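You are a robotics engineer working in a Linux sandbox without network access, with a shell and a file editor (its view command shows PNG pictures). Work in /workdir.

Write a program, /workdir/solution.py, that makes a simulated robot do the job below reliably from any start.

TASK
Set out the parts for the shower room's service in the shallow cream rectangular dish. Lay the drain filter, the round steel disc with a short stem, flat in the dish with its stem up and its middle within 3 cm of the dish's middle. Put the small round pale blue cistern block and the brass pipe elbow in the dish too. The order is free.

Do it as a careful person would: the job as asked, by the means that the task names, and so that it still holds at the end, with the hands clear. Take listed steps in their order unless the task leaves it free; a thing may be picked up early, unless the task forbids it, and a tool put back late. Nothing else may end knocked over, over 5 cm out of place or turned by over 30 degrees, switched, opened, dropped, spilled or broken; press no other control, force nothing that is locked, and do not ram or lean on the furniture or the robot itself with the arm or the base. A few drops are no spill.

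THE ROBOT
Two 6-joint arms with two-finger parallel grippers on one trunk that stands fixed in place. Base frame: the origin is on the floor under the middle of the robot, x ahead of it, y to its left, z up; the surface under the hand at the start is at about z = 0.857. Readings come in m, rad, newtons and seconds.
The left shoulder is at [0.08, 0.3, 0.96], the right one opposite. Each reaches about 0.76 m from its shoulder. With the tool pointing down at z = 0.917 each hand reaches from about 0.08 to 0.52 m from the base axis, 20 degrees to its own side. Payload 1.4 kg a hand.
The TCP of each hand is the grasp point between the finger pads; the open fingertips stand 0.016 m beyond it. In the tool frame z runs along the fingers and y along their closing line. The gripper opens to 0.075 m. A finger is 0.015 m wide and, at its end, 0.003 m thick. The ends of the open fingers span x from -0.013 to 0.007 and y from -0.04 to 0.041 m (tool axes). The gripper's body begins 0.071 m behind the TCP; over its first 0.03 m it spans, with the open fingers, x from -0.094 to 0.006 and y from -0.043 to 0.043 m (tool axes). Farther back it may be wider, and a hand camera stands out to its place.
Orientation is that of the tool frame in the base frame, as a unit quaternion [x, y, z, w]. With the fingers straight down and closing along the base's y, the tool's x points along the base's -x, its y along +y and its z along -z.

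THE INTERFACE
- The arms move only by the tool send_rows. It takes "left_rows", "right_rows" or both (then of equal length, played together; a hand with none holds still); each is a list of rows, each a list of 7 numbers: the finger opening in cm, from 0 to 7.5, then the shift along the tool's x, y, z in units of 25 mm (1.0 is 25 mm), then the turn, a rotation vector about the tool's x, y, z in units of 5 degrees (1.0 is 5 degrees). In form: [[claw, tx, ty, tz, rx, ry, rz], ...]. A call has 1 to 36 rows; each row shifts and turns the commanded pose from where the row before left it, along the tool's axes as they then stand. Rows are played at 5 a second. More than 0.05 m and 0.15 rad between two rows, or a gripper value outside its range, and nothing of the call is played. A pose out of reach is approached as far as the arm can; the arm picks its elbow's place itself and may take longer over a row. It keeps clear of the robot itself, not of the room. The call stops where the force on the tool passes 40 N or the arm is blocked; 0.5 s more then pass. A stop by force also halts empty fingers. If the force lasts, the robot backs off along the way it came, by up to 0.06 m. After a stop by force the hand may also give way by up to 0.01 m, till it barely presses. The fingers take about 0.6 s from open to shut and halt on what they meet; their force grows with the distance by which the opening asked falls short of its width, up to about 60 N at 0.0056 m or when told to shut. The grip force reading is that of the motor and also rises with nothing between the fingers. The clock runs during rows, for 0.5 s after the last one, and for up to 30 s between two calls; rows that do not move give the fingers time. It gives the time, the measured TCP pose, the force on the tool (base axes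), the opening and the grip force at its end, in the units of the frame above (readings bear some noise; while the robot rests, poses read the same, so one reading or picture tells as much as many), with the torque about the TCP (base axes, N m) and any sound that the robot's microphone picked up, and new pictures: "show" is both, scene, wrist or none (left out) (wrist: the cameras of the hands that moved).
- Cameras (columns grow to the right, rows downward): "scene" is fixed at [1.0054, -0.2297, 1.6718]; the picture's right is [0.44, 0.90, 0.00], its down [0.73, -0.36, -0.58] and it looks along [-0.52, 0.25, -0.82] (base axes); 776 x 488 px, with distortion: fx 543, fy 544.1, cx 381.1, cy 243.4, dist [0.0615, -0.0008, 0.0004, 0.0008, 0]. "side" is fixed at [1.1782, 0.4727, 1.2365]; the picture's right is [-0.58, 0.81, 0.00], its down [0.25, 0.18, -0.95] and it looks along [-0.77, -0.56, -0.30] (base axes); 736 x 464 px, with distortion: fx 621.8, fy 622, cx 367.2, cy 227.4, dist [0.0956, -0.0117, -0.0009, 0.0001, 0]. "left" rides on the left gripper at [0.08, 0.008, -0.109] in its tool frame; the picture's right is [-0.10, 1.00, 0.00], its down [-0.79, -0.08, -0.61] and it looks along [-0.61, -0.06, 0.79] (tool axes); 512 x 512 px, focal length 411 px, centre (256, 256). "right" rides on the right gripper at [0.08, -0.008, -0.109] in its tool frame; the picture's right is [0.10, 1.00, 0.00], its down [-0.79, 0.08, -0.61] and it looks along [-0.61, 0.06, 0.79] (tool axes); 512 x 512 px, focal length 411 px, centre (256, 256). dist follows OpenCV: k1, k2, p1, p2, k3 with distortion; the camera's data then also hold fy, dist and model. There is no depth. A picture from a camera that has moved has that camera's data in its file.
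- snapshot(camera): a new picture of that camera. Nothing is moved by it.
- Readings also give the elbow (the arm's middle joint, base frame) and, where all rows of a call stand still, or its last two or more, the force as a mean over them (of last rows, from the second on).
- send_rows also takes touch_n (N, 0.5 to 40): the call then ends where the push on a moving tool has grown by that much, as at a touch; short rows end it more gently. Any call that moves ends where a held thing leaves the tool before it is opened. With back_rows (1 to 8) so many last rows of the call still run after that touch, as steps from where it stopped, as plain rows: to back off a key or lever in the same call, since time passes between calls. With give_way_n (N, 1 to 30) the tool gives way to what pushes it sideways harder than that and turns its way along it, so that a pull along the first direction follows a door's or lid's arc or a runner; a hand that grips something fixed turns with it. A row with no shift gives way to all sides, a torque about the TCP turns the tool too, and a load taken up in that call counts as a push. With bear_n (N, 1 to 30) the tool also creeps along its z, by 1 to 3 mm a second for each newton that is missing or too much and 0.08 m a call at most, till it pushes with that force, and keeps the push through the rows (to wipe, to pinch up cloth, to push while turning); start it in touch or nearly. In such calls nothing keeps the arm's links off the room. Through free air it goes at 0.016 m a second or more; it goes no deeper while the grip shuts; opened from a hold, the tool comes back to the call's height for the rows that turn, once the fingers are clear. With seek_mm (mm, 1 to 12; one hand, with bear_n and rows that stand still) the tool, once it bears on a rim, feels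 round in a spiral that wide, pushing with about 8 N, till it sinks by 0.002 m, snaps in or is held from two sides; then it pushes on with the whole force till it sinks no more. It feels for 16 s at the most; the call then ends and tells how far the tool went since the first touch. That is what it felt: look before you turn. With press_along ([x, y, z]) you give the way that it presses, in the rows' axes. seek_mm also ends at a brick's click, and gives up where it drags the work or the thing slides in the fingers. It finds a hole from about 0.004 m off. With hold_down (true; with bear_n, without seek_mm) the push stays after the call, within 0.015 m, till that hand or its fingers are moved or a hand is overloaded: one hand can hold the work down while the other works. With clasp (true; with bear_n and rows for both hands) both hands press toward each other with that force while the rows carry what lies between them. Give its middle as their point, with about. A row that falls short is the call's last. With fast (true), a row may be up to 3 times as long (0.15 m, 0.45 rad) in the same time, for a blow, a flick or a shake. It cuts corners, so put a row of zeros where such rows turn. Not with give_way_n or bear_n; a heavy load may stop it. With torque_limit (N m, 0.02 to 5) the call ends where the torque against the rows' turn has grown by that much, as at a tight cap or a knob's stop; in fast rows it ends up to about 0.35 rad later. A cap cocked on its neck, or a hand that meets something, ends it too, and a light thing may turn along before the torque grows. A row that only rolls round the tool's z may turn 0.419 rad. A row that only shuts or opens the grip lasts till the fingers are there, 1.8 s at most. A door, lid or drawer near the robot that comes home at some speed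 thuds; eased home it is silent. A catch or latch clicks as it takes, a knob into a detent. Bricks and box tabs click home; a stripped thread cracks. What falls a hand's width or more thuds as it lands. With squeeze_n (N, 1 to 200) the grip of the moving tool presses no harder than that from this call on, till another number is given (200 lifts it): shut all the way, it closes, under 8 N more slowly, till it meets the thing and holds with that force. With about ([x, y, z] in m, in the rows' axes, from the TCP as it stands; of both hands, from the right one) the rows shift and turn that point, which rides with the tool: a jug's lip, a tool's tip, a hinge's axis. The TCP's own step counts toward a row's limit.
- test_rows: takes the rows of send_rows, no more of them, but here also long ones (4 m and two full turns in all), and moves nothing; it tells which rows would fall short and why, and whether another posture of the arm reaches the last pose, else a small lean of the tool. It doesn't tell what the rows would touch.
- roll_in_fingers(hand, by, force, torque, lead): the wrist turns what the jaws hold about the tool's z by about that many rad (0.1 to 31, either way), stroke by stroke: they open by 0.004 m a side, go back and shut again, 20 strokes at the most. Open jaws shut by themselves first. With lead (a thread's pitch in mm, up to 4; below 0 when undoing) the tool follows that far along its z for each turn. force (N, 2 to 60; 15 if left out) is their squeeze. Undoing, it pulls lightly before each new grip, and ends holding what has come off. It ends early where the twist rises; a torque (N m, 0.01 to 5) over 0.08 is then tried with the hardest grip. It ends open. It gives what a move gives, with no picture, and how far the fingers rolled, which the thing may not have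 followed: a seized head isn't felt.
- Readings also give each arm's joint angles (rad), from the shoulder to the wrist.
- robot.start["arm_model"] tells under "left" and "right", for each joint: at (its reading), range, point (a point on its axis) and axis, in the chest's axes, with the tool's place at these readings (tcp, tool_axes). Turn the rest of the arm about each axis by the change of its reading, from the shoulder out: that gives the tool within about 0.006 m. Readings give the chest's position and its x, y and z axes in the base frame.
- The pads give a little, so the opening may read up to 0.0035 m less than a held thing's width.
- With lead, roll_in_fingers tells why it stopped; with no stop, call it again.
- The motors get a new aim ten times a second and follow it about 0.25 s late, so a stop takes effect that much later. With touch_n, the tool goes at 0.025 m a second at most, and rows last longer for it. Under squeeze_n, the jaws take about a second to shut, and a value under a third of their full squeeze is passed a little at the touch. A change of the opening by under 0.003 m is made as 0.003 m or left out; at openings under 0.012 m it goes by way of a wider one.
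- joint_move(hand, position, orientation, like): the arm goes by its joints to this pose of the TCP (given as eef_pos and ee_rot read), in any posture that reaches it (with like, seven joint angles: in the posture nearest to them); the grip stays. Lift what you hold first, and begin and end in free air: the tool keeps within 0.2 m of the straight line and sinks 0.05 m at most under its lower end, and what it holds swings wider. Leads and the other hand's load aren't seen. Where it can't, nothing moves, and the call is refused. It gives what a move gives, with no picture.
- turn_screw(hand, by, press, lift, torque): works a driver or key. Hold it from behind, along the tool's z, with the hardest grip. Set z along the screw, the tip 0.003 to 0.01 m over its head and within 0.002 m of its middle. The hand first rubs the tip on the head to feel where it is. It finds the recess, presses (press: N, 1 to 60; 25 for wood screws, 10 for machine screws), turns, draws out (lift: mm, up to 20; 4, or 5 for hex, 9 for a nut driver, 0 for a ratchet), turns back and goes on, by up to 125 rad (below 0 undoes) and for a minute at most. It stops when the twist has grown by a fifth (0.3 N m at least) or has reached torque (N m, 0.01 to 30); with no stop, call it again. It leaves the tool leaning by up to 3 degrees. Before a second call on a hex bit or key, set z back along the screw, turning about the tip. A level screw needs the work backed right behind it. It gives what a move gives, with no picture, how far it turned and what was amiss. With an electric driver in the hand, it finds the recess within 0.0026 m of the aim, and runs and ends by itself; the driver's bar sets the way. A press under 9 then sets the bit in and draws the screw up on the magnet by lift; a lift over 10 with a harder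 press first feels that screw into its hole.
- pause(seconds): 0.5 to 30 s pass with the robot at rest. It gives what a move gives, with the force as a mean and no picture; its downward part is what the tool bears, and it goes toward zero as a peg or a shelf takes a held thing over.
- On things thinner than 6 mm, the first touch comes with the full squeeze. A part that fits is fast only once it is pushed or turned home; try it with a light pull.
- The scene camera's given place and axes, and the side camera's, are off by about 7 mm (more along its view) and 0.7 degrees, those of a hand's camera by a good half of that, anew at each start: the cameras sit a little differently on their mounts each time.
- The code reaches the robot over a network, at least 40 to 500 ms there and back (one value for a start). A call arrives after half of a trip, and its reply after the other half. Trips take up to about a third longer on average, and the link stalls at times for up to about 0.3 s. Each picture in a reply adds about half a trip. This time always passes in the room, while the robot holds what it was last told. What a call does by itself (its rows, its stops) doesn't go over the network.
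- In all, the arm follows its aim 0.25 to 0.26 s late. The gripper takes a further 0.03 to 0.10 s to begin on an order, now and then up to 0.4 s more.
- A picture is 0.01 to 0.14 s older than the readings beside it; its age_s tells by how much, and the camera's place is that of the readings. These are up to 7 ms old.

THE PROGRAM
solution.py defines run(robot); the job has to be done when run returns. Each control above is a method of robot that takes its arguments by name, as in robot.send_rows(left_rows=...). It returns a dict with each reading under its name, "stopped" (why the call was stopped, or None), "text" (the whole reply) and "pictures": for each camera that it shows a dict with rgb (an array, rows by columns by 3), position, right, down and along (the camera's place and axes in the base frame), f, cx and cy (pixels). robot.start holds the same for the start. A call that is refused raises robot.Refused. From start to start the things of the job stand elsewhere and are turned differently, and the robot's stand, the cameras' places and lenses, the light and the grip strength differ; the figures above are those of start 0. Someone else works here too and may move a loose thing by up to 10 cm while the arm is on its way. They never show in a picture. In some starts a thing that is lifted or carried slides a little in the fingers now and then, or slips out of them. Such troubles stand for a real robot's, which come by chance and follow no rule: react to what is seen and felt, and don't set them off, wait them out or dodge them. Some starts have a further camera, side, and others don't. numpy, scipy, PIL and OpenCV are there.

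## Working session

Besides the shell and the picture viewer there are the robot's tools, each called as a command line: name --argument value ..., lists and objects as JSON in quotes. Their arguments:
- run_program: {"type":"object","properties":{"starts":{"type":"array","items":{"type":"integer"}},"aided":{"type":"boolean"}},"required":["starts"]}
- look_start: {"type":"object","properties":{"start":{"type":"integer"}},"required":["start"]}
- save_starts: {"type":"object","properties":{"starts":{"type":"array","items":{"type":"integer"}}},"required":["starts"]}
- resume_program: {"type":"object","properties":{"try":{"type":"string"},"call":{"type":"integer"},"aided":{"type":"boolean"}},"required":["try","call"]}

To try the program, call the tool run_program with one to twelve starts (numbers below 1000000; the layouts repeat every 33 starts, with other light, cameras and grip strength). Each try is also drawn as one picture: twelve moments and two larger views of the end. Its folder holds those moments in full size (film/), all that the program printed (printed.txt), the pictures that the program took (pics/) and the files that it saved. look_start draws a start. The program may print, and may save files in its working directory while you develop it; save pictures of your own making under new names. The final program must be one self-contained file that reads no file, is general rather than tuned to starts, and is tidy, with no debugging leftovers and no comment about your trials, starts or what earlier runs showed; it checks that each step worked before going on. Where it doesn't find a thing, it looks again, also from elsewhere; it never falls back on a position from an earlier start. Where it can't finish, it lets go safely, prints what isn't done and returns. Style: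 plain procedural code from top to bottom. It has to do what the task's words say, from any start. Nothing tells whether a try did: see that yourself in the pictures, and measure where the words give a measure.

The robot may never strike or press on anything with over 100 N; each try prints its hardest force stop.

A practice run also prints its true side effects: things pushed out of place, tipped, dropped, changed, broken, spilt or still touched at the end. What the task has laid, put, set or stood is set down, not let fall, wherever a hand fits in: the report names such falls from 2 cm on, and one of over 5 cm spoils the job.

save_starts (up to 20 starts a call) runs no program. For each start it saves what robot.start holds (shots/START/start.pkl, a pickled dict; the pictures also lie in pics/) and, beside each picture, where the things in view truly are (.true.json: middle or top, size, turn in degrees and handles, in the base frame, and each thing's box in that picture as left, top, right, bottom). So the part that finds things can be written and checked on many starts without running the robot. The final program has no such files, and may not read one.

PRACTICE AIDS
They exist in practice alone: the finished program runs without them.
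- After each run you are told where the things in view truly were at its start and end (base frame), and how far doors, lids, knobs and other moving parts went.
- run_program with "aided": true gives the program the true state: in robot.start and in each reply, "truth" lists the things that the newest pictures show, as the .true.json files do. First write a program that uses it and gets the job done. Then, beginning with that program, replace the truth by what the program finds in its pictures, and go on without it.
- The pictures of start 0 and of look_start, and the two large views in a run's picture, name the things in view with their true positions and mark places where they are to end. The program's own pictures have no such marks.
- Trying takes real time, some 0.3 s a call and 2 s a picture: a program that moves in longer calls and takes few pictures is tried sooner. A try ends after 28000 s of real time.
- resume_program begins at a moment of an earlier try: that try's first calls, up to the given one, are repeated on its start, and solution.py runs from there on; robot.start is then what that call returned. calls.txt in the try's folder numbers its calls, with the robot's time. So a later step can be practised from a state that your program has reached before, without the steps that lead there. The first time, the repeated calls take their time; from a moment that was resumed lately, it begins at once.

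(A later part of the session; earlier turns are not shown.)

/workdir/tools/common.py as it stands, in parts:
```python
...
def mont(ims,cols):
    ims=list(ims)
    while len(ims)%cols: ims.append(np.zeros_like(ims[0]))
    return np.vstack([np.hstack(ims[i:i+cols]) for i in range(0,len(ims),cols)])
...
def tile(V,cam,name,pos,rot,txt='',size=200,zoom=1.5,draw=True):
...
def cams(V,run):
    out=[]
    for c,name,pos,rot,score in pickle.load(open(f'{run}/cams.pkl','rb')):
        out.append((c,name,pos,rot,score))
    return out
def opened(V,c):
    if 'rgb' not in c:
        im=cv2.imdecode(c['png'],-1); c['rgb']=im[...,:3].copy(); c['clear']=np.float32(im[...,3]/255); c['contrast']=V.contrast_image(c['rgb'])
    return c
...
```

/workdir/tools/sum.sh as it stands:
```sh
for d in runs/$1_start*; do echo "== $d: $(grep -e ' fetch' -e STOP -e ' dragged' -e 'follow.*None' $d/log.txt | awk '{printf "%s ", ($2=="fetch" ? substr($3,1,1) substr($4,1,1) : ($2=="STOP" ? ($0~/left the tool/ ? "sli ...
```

run_program --starts '[18,19,10,44,66,67,68,69]' --aided true

```text
start 18: the program ran to its end; ended at 771 s after 361 calls; force stops 0; side effects: none; picture: runs/014_start18/film.png
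truly, at the start (base frame, m): drain hair trap middle [0.654, 0.281, 0.875], turned -145.0 degrees; cream welcome tray top [0.603, 0.062, 0.865], turned -9.0 degrees; cistern block middle [0.788, -0.029, 0.872], turned 21.0 degrees; cream welcome tray middle [0.603, 0.062, 0.87], turned -9.0 degrees; brass elbow middle [0.615, -0.131, 0.871], turned 168.0 degrees; spare soaps drawer middle [0.69, 0.115, 0.685], slid to 0.0 (shut 0.0, open 0.304); sewing things drawer middle [0.718, -0.466, 0.685], slid to 0.0 (shut 0.0, open 0.304); plain soap round middle [0.812, 0.352, 0.869], turned 93.0 degrees; plain soap round middle [0.818, 0.232, 0.869], turned 93.0 degrees; plain soap round middle [0.83, 0.292, 0.869], turned 93.0 degrees
truly, at the end (base frame, m): drain hair trap middle [0.597, 0.074, 0.879], turned -154.0 degrees; cream welcome tray top [0.603, 0.073, 0.865], turned -9.0 degrees; cistern block middle [0.528, 0.059, 0.876], turned 3.0 degrees; cream welcome tray middle [0.603, 0.073, 0.87], turned -9.0 degrees; brass elbow middle [0.571, -0.014, 0.881], turned -175.0 degrees
truly, parts that move: spare soaps drawer slides from 0 (shut) to 304 (open) mm: 0 at the start, 0 to 0 on the way, 0 at the end; sewing things drawer slides from 0 (shut) to 304 (open) mm: 0 at the start, 0 to 0 on the way, 0 at the end; door keys drawer slides from 0 (shut) to 304 (open) mm: 0 at the start, 0 to 0 on the way, 0 at the end; cell test key slides from 0 (shut) to 3 (open) mm: -0 at the start, -0 to -0 on the way, -0 at the end
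Not done: the elbow isn't properly in the dish.

start 19: the program ran to its end; ended at 163 s after 93 calls; force stops 0; side effects: none; picture: runs/014_start19/film.png
truly, at the start (base frame, m): drain hair trap middle [0.186, 0.603, 0.868], turned -145.0 degrees; cream welcome tray top [0.411, 0.576, 0.858], turned 140.0 degrees; cistern block middle [0.606, 0.459, 0.865], turned -167.0 degrees; cream welcome tray middle [0.411, 0.576, 0.863], turned 140.0 degrees; brass elbow middle [0.457, 0.329, 0.864], turned 16.0 degrees; spare soaps drawer middle [0.381, 0.571, 0.678], slid to 0.0 (shut 0.0, open 0.304); rechargeable cell middle [0.71, 0.483, 0.864], turned -41.0 degrees; rechargeable cell middle [0.734, 0.463, 0.864], turned -42.0 degrees; rechargeable cell middle [0.762, 0.439, 0.864], turned -44.0 degrees; cell tester middle [0.665, 0.598, 0.866], turned -51.0 degrees; card stand middle [0.507, 0.69, 0.864], turned 140.0 degrees; cell tray middle [0.759, 0.493, 0.862], turned -40.0 degrees; cell test key middle [0.686, 0.595, 0.882], slid to -0.0 (shut 0.0, open 0.003); rechargeable cell middle [0.756, 0.545, 0.864], turned -36.0 degrees; plain soap round middle [0.382, 0.744, 0.862], turned 140.0 degrees; rechargeable cell middle [0.785, 0.522, 0.864], turned -37.0 degrees
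truly, at the end (base frame, m): drain hair trap middle [0.409, 0.58, 0.872], turned -174.0 degrees; cream welcome tray top [0.411, 0.576, 0.858], turned 140.0 degrees; cistern block middle [0.438, 0.506, 0.869], turned -145.0 degrees; cream welcome tray middle [0.411, 0.576, 0.863], turned 140.0 degrees; brass elbow middle [0.477, 0.558, 0.868], turned 42.0 degrees; spare soaps drawer middle [0.381, 0.571, 0.678], slid to 0.0 (shut 0.0, open 0.304)
truly, parts that move: spare soaps drawer slides from 0 (shut) to 304 (open) mm: 0 at the start, 0 to 0 on the way, 0 at the end; cell test key slides from 0 (shut) to 3 (open) mm: -0 at the start, -0 to -0 on the way, -0 at the end; door keys drawer slides from 0 (shut) to 304 (open) mm: 0 at the start, 0 to 0 on the way, 0 at the end; sewing things drawer slides from 0 (shut) to 304 (open) mm: 0 at the start, 0 to 0 on the way, 0 at the end

start 10: the program ran to its end; ended at 186 s after 109 calls; force stops 0; side effects: none; picture: runs/014_start10/film.png
truly, at the start (base frame, m): drain hair trap middle [0.691, -0.139, 0.88], turned -121.0 degrees; cream welcome tray top [0.539, -0.378, 0.87], turned 46.0 degrees; cistern block middle [0.47, -0.61, 0.877], turned -73.0 degrees; cream welcome tray middle [0.539, -0.378, 0.875], turned 46.0 degrees; brass elbow middle [0.343, -0.505, 0.876], turned 131.0 degrees; spare soaps drawer middle [0.558, -0.394, 0.69], slid to 0.0 (shut 0.0, open 0.304); plain soap round middle [0.731, -0.395, 0.874], turned 50.0 degrees; card stand middle [0.678, -0.519, 0.876], turned 50.0 degrees; plain soap round middle [0.781, -0.358, 0.874], turned 50.0 degrees; plain soap round middle [0.808, -0.302, 0.874], turned 50.0 degrees; door keys drawer middle [0.558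, -0.394, 0.517], slid to 0.0 (shut 0.0, open 0.304); cell tester middle [0.587, -0.678, 0.878], turned -141.0 degrees; rechargeable cell middle [0.472, -0.724, 0.876], turned -131.0 degrees; cell test key middle [0.583, -0.699, 0.894], slid to -0.0 (shut 0.0, open 0.003)
truly, at the end (base frame, m): drain hair trap middle [0.525, -0.399, 0.884], turned -164.0 degrees; cream welcome tray top [0.52, -0.405, 0.87], turned 47.0 degrees; cistern block middle [0.597, -0.366, 0.881], turned -37.0 degrees; cream welcome tray middle [0.52, -0.405, 0.875], turned 47.0 degrees; brass elbow middle [0.466, -0.439, 0.88], turned 140.0 degrees; spare soaps drawer middle [0.558, -0.394, 0.69], slid to 0.0 (shut 0.0, open 0.304)
truly, parts that move: spare soaps drawer slides from 0 (shut) to 304 (open) mm: 0 at the start, 0 to 0 on the way, 0 at the end; door keys drawer slides from 0 (shut) to 304 (open) mm: 0 at the start, 0 to 0 on the way, 0 at the end; cell test key slides from 0 (shut) to 3 (open) mm: -0 at the start, -0 to -0 on the way, -0 at the end; spare cells drawer slides from 0 (shut) to 304 (open) mm: 0 at the start, 0 to 0 on the way, 0 at the end

start 44: the program ran to its end; ended at 204 s after 100 calls; force stops 0; side effects: none; picture: runs/014_start44/film.png
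truly, at the start (base frame, m): drain hair trap middle [0.551, 0.407, 0.867], turned -116.0 degrees; cream welcome tray top [0.599, 0.101, 0.856], turned 21.0 degrees; cistern block middle [0.741, -0.083, 0.864], turned 176.0 degrees; cream welcome tray middle [0.599, 0.101, 0.862], turned 21.0 degrees; brass elbow middle [0.686, -0.179, 0.863], turned 46.0 degrees; spare cells drawer middle [0.593, 0.693, 0.676], slid to 0.0 (shut 0.0, open 0.304); sewing things drawer middle [0.688, -0.467, 0.676], slid to 0.0 (shut 0.0, open 0.304); rechargeable cell middle [0.814, -0.251, 0.863], turned -89.0 degrees; rechargeable cell middle [0.811, -0.214, 0.863], turned -87.0 degrees; rechargeable cell middle [0.809, -0.183, 0.863], turned -87.0 degrees; wind-up torch middle [0.653, -0.649, 0.874], turned -65.0 degrees; torch crank middle [0.709, -0.623, 0.908], turned to -0.0 degrees (shut -1000000.0, open 1000000.0)
truly, at the end (base frame, m): drain hair trap middle [0.598, 0.103, 0.871], turned -149.0 degrees; cream welcome tray top [0.599, 0.101, 0.856], turned 21.0 degrees; cistern block middle [0.524, 0.106, 0.868], turned -116.0 degrees; cream welcome tray middle [0.599, 0.101, 0.862], turned 21.0 degrees; brass elbow middle [0.544, 0.052, 0.867], turned 83.0 degrees
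truly, parts that move: spare cells drawer slides from 0 (shut) to 304 (open) mm: 0 at the start, 0 to 0 on the way, 0 at the end; sewing things drawer slides from 0 (shut) to 304 (open) mm: 0 at the start, 0 to 0 on the way, 0 at the end; torch crank turns from -1e+06 (shut) to 1e+06 (open) degrees: -0 at the start, -0 to -0 on the way, -0 at the end; spare soaps drawer slides from 0 (shut) to 304 (open) mm: 0 at the start, 0 to 0 on the way, 0 at the end; cell test key slides from 0 (shut) to 3 (open) mm: -0 at the start, -0 to -0 on the way, -0 at the end; door keys drawer slides from 0 (shut) to 304 (open) mm: 0 at the start, 0 to 0 on the way, 0 at the end

start 66: the program ran to its end; ended at 162 s after 88 calls; force stops 0; side effects: none; picture: runs/014_start66/film.png
truly, at the start (base frame, m): drain hair trap middle [0.662, 0.261, 0.874], turned -14.0 degrees; cream welcome tray top [0.623, 0.015, 0.863], turned 81.0 degrees; cistern block middle [0.736, -0.2, 0.871], turned -92.0 degrees; cream welcome tray middle [0.623, 0.015, 0.869], turned 81.0 degrees; brass elbow middle [0.494, -0.264, 0.87], turned 107.0 degrees; rechargeable cell middle [0.779, -0.329, 0.87], turned -99.0 degrees; rechargeable cell middle [0.775, -0.366, 0.87], turned -100.0 degrees; rechargeable cell middle [0.782, -0.298, 0.87], turned -98.0 degrees; sewing things drawer middle [0.608, -0.553, 0.683], slid to 0.0 (shut 0.0, open 0.304); cell tray middle [0.818, -0.334, 0.868], turned -97.0 degrees; flat key middle [0.79, -0.449, 0.862], turned 103.0 degrees; spare soaps drawer middle [0.675, 0.025, 0.683], slid to 0.0 (shut 0.0, open 0.304); plain soap round middle [0.834, 0.238, 0.868], turned 83.0 degrees
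truly, at the end (base frame, m): drain hair trap middle [0.623, 0.01, 0.878], turned -38.0 degrees; cream welcome tray top [0.624, 0.015, 0.863], turned 81.0 degrees; cistern block middle [0.649, -0.067, 0.875], turned -97.0 degrees; cream welcome tray middle [0.624, 0.015, 0.869], turned 81.0 degrees; brass elbow middle [0.591, -0.065, 0.874], turned 162.0 degrees
truly, parts that move: sewing things drawer slides from 0 (shut) to 304 (open) mm: 0 at the start, 0 to 0 on the way, 0 at the end; spare soaps drawer slides from 0 (shut) to 304 (open) mm: 0 at the start, 0 to 0 on the way, 0 at the end; cell test key slides from 0 (shut) to 3 (open) mm: -0 at the start, -0 to -0 on the way, -0 at the end; door keys drawer slides from 0 (shut) to 304 (open) mm: 0 at the start, 0 to 0 on the way, 0 at the end

start 67: the program ran to its end; ended at 155 s after 95 calls; force stops 0; side effects: none; picture: runs/014_start67/film.png
truly, at the start (base frame, m): drain hair trap middle [0.615, 0.297, 0.88], turned 134.0 degrees; cream welcome tray top [0.588, 0.046, 0.869], turned -174.0 degrees; cistern block middle [0.728, -0.095, 0.877], turned -84.0 degrees; cream welcome tray middle [0.588, 0.046, 0.875], turned -174.0 degrees; brass elbow middle [0.729, -0.244, 0.876], turned 140.0 degrees; plain soap round middle [0.778, 0.33, 0.874], turned 93.0 degrees; spare soaps drawer middle [0.657, 0.094, 0.689], slid to 0.0 (shut 0.0, open 0.304); sewing things drawer middle [0.684, -0.487, 0.689], slid to 0.0 (shut 0.0, open 0.304); plain soap round middle [0.784, 0.21, 0.874], turned 93.0 degrees; plain soap round middle [0.796, 0.271, 0.874], turned 93.0 degrees; rechargeable cell middle [0.818, -0.276, 0.876], turned -91.0 degrees; rechargeable cell middle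 [0.816, -0.239, 0.876], turned -89.0 degrees; rechargeable cell middle [0.815, -0.207, 0.876], turned -89.0 degrees; torch switch middle [0.612, -0.681, 0.909], slid to -0.0 (shut 0.0, open 0.003); wind-up torch middle [0.643, -0.668, 0.887], turned -67.0 degrees; travel bottle middle [0.823, 0.442, 0.913], turned 93.0 degrees
truly, at the end (base frame, m): drain hair trap middle [0.583, 0.042, 0.884], turned 109.0 degrees; cream welcome tray top [0.588, 0.046, 0.869], turned -174.0 degrees; cistern block middle [0.652, 0.032, 0.881], turned -63.0 degrees; cream welcome tray middle [0.588, 0.046, 0.875], turned -174.0 degrees; brass elbow middle [0.515, 0.047, 0.88], turned 143.0 degrees
truly, parts that move: spare soaps drawer slides from 0 (shut) to 304 (open) mm: 0 at the start, 0 to 0 on the way, 0 at the end; sewing things drawer slides from 0 (shut) to 304 (open) mm: 0 at the start, 0 to 0 on the way, 0 at the end; torch switch slides from 0 (shut) to 3 (open) mm: -0 at the start, -0 to -0 on the way, -0 at the end; cell test key slides from 0 (shut) to 3 (open) mm: -0 at the start, -0 to -0 on the way, -0 at the end; door keys drawer slides from 0 (shut) to 304 (open) mm: 0 at the start, 0 to 0 on the way, 0 at the end

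start 68: the program ran to its end; ended at 192 s after 94 calls; force stops 0; side effects: none; picture: runs/014_start68/film.png
truly, at the start (base frame, m): drain hair trap middle [0.701, 0.282, 0.874], turned 70.0 degrees; cream welcome tray top [0.66, -0.001, 0.864], turned 75.0 degrees; cistern block middle [0.751, -0.198, 0.871], turned -14.0 degrees; cream welcome tray middle [0.66, -0.001, 0.869], turned 75.0 degrees; brass elbow middle [0.597, -0.23, 0.87], turned -147.0 degrees; rechargeable cell middle [0.806, -0.343, 0.87], turned -96.0 degrees; rechargeable cell middle [0.803, -0.375, 0.87], turned -97.0 degrees; rechargeable cell middle [0.8, -0.412, 0.87], turned -98.0 degrees; sewing things drawer middle [0.64, -0.604, 0.684], slid to 0.0 (shut 0.0, open 0.304); spare soaps drawer middle [0.687, -0.024, 0.683], slid to 0.0 (shut 0.0, open 0.304)
truly, at the end (base frame, m): drain hair trap middle [0.652, -0.013, 0.878], turned 47.0 degrees; cream welcome tray top [0.66, 0.0, 0.864], turned 75.0 degrees; cistern block middle [0.607, -0.059, 0.875], turned 2.0 degrees; cream welcome tray middle [0.66, 0.0, 0.869], turned 75.0 degrees; brass elbow middle [0.668, -0.067, 0.874], turned -149.0 degrees
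truly, parts that move: sewing things drawer slides from 0 (shut) to 304 (open) mm: 0 at the start, 0 to 0 on the way, 0 at the end; spare soaps drawer slides from 0 (shut) to 304 (open) mm: 0 at the start, 0 to 0 on the way, 0 at the end; cell test key slides from 0 (shut) to 3 (open) mm: -0 at the start, -0 to -0 on the way, -0 at the end; door keys drawer slides from 0 (shut) to 304 (open) mm: 0 at the start, 0 to 0 on the way, 0 at the end

start 69: the program ran to its end; ended at 153 s after 87 calls; force stops 0; side effects: none; picture: runs/014_start69/film.png
truly, at the start (base frame, m): drain hair trap middle [0.624, 0.243, 0.871], turned -112.0 degrees; cream welcome tray top [0.567, 0.033, 0.86], turned 105.0 degrees; cistern block middle [0.726, -0.206, 0.868], turned 154.0 degrees; cream welcome tray middle [0.567, 0.033, 0.866], turned 105.0 degrees; brass elbow middle [0.564, -0.268, 0.867], turned -34.0 degrees; plain soap round middle [0.762, 0.272, 0.865], turned 94.0 degrees; plain soap round middle [0.781, 0.213, 0.865], turned 94.0 degrees; plain soap round middle [0.771, 0.152, 0.865], turned 94.0 degrees; travel bottle middle [0.803, 0.385, 0.904], turned 94.0 degrees; rechargeable cell middle [0.814, -0.264, 0.867], turned -87.0 degrees; rechargeable cell middle [0.817, -0.296, 0.867], turned -88.0 degrees; spare soaps drawer middle [0.647, 0.032, 0.68], slid to 0.0 (shut 0.0, open 0.304); travel bottle cap middle [0.803, 0.385, 0.949], turned 94.0 degrees; rechargeable cell middle [0.819, -0.333, 0.867], turned -89.0 degrees; spare cells drawer middle [0.602, 0.612, 0.68], slid to 0.0 (shut 0.0, open 0.304); travel bottle middle [0.798, 0.455, 0.904], turned 94.0 degrees
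truly, at the end (base frame, m): drain hair trap middle [0.566, 0.036, 0.875], turned -134.0 degrees; cream welcome tray top [0.567, 0.033, 0.86], turned 105.0 degrees; cistern block middle [0.584, 0.099, 0.872], turned -176.0 degrees; cream welcome tray middle [0.567, 0.033, 0.866], turned 105.0 degrees; brass elbow middle [0.561, -0.045, 0.871], turned 60.0 degrees
truly, parts that move: spare soaps drawer slides from 0 (shut) to 304 (open) mm: 0 at the start, 0 to 0 on the way, 0 at the end; spare cells drawer slides from 0 (shut) to 304 (open) mm: 0 at the start, 0 to 0 on the way, 0 at the end; sewing things drawer slides from 0 (shut) to 304 (open) mm: 0 at the start, 0 to 0 on the way, 0 at the end; cell test key slides from 0 (shut) to 3 (open) mm: -0 at the start, -0 to -0 on the way, -0 at the end; door keys drawer slides from 0 (shut) to 304 (open) mm: 0 at the start, 0 to 0 on the way, 0 at the end
```

```bash
cd /workdir; bash tools/sum.sh 014; grep dishcheck runs/014_start10/log.txt | head -8; awk '$1>=70 && $1<=215' runs/014_start18/log.txt | grep -v -e " move" -e release -e "see.*block" -e "see.*dish" -e dishcheck -e "filter" -e shift| cut -c1-120 | head -50
```

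```text
== runs/014_start10: fr slip fr er br 
186 TRUTH OK filter 8,0 h4 tilt0 | elbow -62,16 h3 tilt0 | block 81,-30 h4 tilt0 186 END {'filter', 'block', 'elbow'} 
== runs/014_start18: fl slip fl follow fl er slip er slip er slip br dragged br dragged br el el el el el el el el el reach 
770 TRUTH FAIL filter -6,0 h4 tilt0 | elbow -18,-91 h-7 tilt41 | block -72,-26 h4 tilt0 770 END {'block', 'filter'} 
== runs/014_start19: fl el follow el bl 
163 TRUTH OK filter 4,-2 h4 tilt0 | elbow -62,-29 h3 tilt0 | block -66,36 h4 tilt0 163 END {'elbow', 'filter', 'block'} 
== runs/014_start44: fl er br dragged br 
204 TRUTH OK filter -0,2 h4 tilt0 | elbow -69,-26 h2 tilt0 | block -68,32 h4 tilt0 204 END {'block', 'filter', 'elbow'} 
== runs/014_start66: fl er br 
162 TRUTH OK filter -5,0 h4 tilt0 | elbow -84,20 h2 tilt0 | block -77,-38 h4 tilt0 162 END {'block', 'filter', 'elbow'} 
== runs/014_start67: fl er br 
155 TRUTH OK filter 5,3 h4 tilt0 | elbow 72,-9 h2 tilt0 | block -62,21 h4 tilt0 155 END {'elbow', 'filter', 'block'} 
== runs/014_start68: fl er br 
191 TRUTH OK filter -15,4 h4 tilt0 | elbow -63,-25 h3 tilt0 | block -71,36 h4 tilt0 191 END {'elbow', 'block', 'filter'} 
== runs/014_start69: fl er br 
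153 TRUTH OK filter 3,0 h4 tilt0 | elbow -74,26 h3 tilt0 | block 59,-34 h4 tilt0 153 END {'filter', 'block', 'elbow'} 
15  dishcheck [0. 0. 0.] 0.96 0.96
39  dishcheck [-19. -26.   0.] 0.92 0.56
42  dishcheck [0. 0. 0.] 0.96 0.96
47  dishcheck [0. 0. 0.] 0.96 0.96
59  dishcheck [0. 0. 0.] 0.96 0.96
79  dishcheck [0. 0. 0.] 0.81 0.81
89  dishcheck [0. 0. 0.] 0.96 0.96
101  dishcheck [0. 0. 0.] 0.96 0.96
85  closed 0.0105 26.5
95    down [-0.9  0.5  0.6] [-0.1, 0.2, 1.2]
96    down [-2.1  0.5 -2.7] [-0.1, 0.4, 2.3]
98    down [-1.5 -0.1 -5.4] [3.1, -1.8, 2.3]
99    down [-0.3 -0.4 -5.8] [1.2, 0.0, 2.1]
110   see 20 elbow [ 0.633 -0.122  0.874] 0.68
110  grasp left elbow cost 6.0 az 7.0 tilt 54.0 hi 0 sh 0.003 open 0.075 grip 3 spare 0.003
110  grasp right elbow cost 0.2 az -31.0 tilt 40.0 hi 0 sh 0.0 open 0.074 grip 1 spare 0.026
110 fetch elbow right
124   see 24 elbow [ 0.641 -0.131  0.874] 0.59
124  grasp right elbow cost 0.2 az -25.0 tilt 40.0 hi 0 sh 0.0 open 0.074 grip 1 spare 0.055
129   see 25 elbow [ 0.64  -0.129  0.873] 0.67
129  follow elbow [-1.3  1.8 -1. ]
137  closed 0.0433 26.0
139 STOP stopped in row 5 (right hand): the held thing left the tool; the commanded pose is now the measured one clock: 
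145   see 26 elbow [ 0.63  -0.12   0.874] 0.67
145  grasp left elbow cost 4.7 az 1.0 tilt 54.0 hi 0 sh 0.003 open 0.075 grip 3 spare 0.009
145  grasp right elbow cost 0.3 az -38.0 tilt 40.0 hi 0 sh 0.0 open 0.074 grip 1 spare 0.044
145 fetch elbow right
159   see 30 elbow [ 0.639 -0.129  0.875] 0.57
159  grasp right elbow cost 0.2 az -31.0 tilt 40.0 hi 0 sh 0.0 open 0.074 grip 1 spare 0.049
164   see 31 elbow [ 0.637 -0.127  0.872] 0.67
164  follow elbow [-1.3  1.5 -2.8]
172  closed 0.0435 26.2
174 STOP stopped in row 5 (right hand): the held thing left the tool; the commanded pose is now the measured one clock: 
182   see 32 elbow [ 0.624 -0.119  0.874] 0.66
182  grasp left elbow cost 3.3 az 2.0 tilt 52.0 hi 0 sh 0.003 open 0.075 grip 3 spare 0.006
182  grasp right elbow cost 0.3 az -37.0 tilt 40.0 hi 0 sh 0.0 open 0.074 grip 1 spare 0.05
182 fetch elbow right
196   see 36 elbow [ 0.63  -0.129  0.881] 0.65
196  grasp right elbow cost 0.2 az -30.0 tilt 40.0 hi 0 sh 0.0 open 0.074 grip 1 spare 0.062
201   see 37 elbow [ 0.628 -0.126  0.878] 0.63
201  follow elbow [-2.1  2.7 -3.4]
209  closed 0.0435 26.5
```

```bash
cd /workdir && awk '$1>=380' runs/014_start18/log.txt | grep -e "see.*elbow" -e fetch -e "drag" -e "grasp left" -e closed -e follow | cut -c1-110 | head -22; export OMP_NUM_THREADS=1; cat > /tmp/v.py <<'E'
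import sys,pickle; sys.path[:0]=['src','tools']
import e_job as V, common as C, cv2, numpy as np
cs=C.cams(V,'runs/014_start18'); ims=[]
for k,(c,n,p,r,s) in enumerate(cs):
    if n=='elbow' and c['t']>212 and len(ims)<16: 
        ims.append(C.tile(V,C.opened(V,c),n,p,r,f'{k} t{c["t"]:.0f} {s:.2f}',size=190,zoom=2.2)); T=c['truth']['elbow']; print(k,T['centre'],T['tilt'],c['truth']['dish']['centre'][1],end=';')
cv2.imwrite('view/a.png',C.mont(ims,8))
E
python3 /tmp/v.py
```

```text
387   see 71 elbow [ 0.629 -0.033  0.855] 0.41
387  grasp left elbow cost 3.5 az 9.0 tilt 44.0 hi 0 sh 0.003 open 0.075 grip 2 spare 0.022
391   see 72 elbow [ 0.651 -0.046  0.854] 0.36
391  follow elbow [ 21.8 -13.3  -1.2]
396   see 74 elbow [0.623 0.053 0.872] 0.15
396   see 75 elbow [0.662 0.117 0.843] 0.11
402   see 79 elbow [0.566 0.058 0.849] 0.15
402   see 80 elbow [0.617 0.088 0.877] 0.2
402   see 81 elbow [0.624 0.055 0.875] 0.23
402   see 82 elbow [0.621 0.058 0.874] 0.19
410   see 86 elbow [0.544 0.08  0.898] 0.15
410   see 87 elbow [0.661 0.04  0.838] 0.16
410   see 88 elbow [0.613 0.107 0.886] 0.12
418   see 91 elbow [ 0.591 -0.007  0.874] 0.47
418  grasp left elbow cost 0.8 az -4.0 tilt 40.0 hi 0 sh 0.0 open 0.074 grip 6 spare 0.042
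418 fetch elbow left
432   see 95 elbow [ 0.631 -0.034  0.854] 0.42
432  grasp left elbow cost 3.7 az 7.0 tilt 44.0 hi 0 sh 0.0 open 0.075 grip 2 spare 0.018
436   see 96 elbow [ 0.649 -0.047  0.855] 0.35
436  follow elbow [ 18.2 -13.6   1.6]
441   see 98 elbow [0.624 0.053 0.871] 0.2
441   see 99 elbow [0.54  0.062 0.878] 0.14
41 [0.573, -0.017, 0.881] 46 0.062;42 [0.573, -0.017, 0.881] 46 0.062;43 [0.573, -0.017, 0.881] 46 0.062;45 [0.573, -0.017, 0.881] 46 0.062;51 [0.573, -0.017, 0.881] 46 0.062;57 [0.573, -0.017, 0.881] 46 0.062;67 [0.572, -0.016, 0.881] 45 0.063;71 [0.572, -0.016, 0.881] 45 0.063;72 [0.572, -0.016, 0.881] 45 0.063;74 [0.572, -0.016, 0.881] 45 0.063;75 [0.572, -0.016, 0.881] 45 0.063;79 [0.572, -0.016, 0.881] 45 0.063;80 [0.572, -0.016, 0.881] 45 0.063;81 [0.572, -0.016, 0.881] 45 0.063;82 [0.572, -0.016, 0.881] 45 0.063;86 [0.572, -0.016, 0.881] 45 0.063;
```

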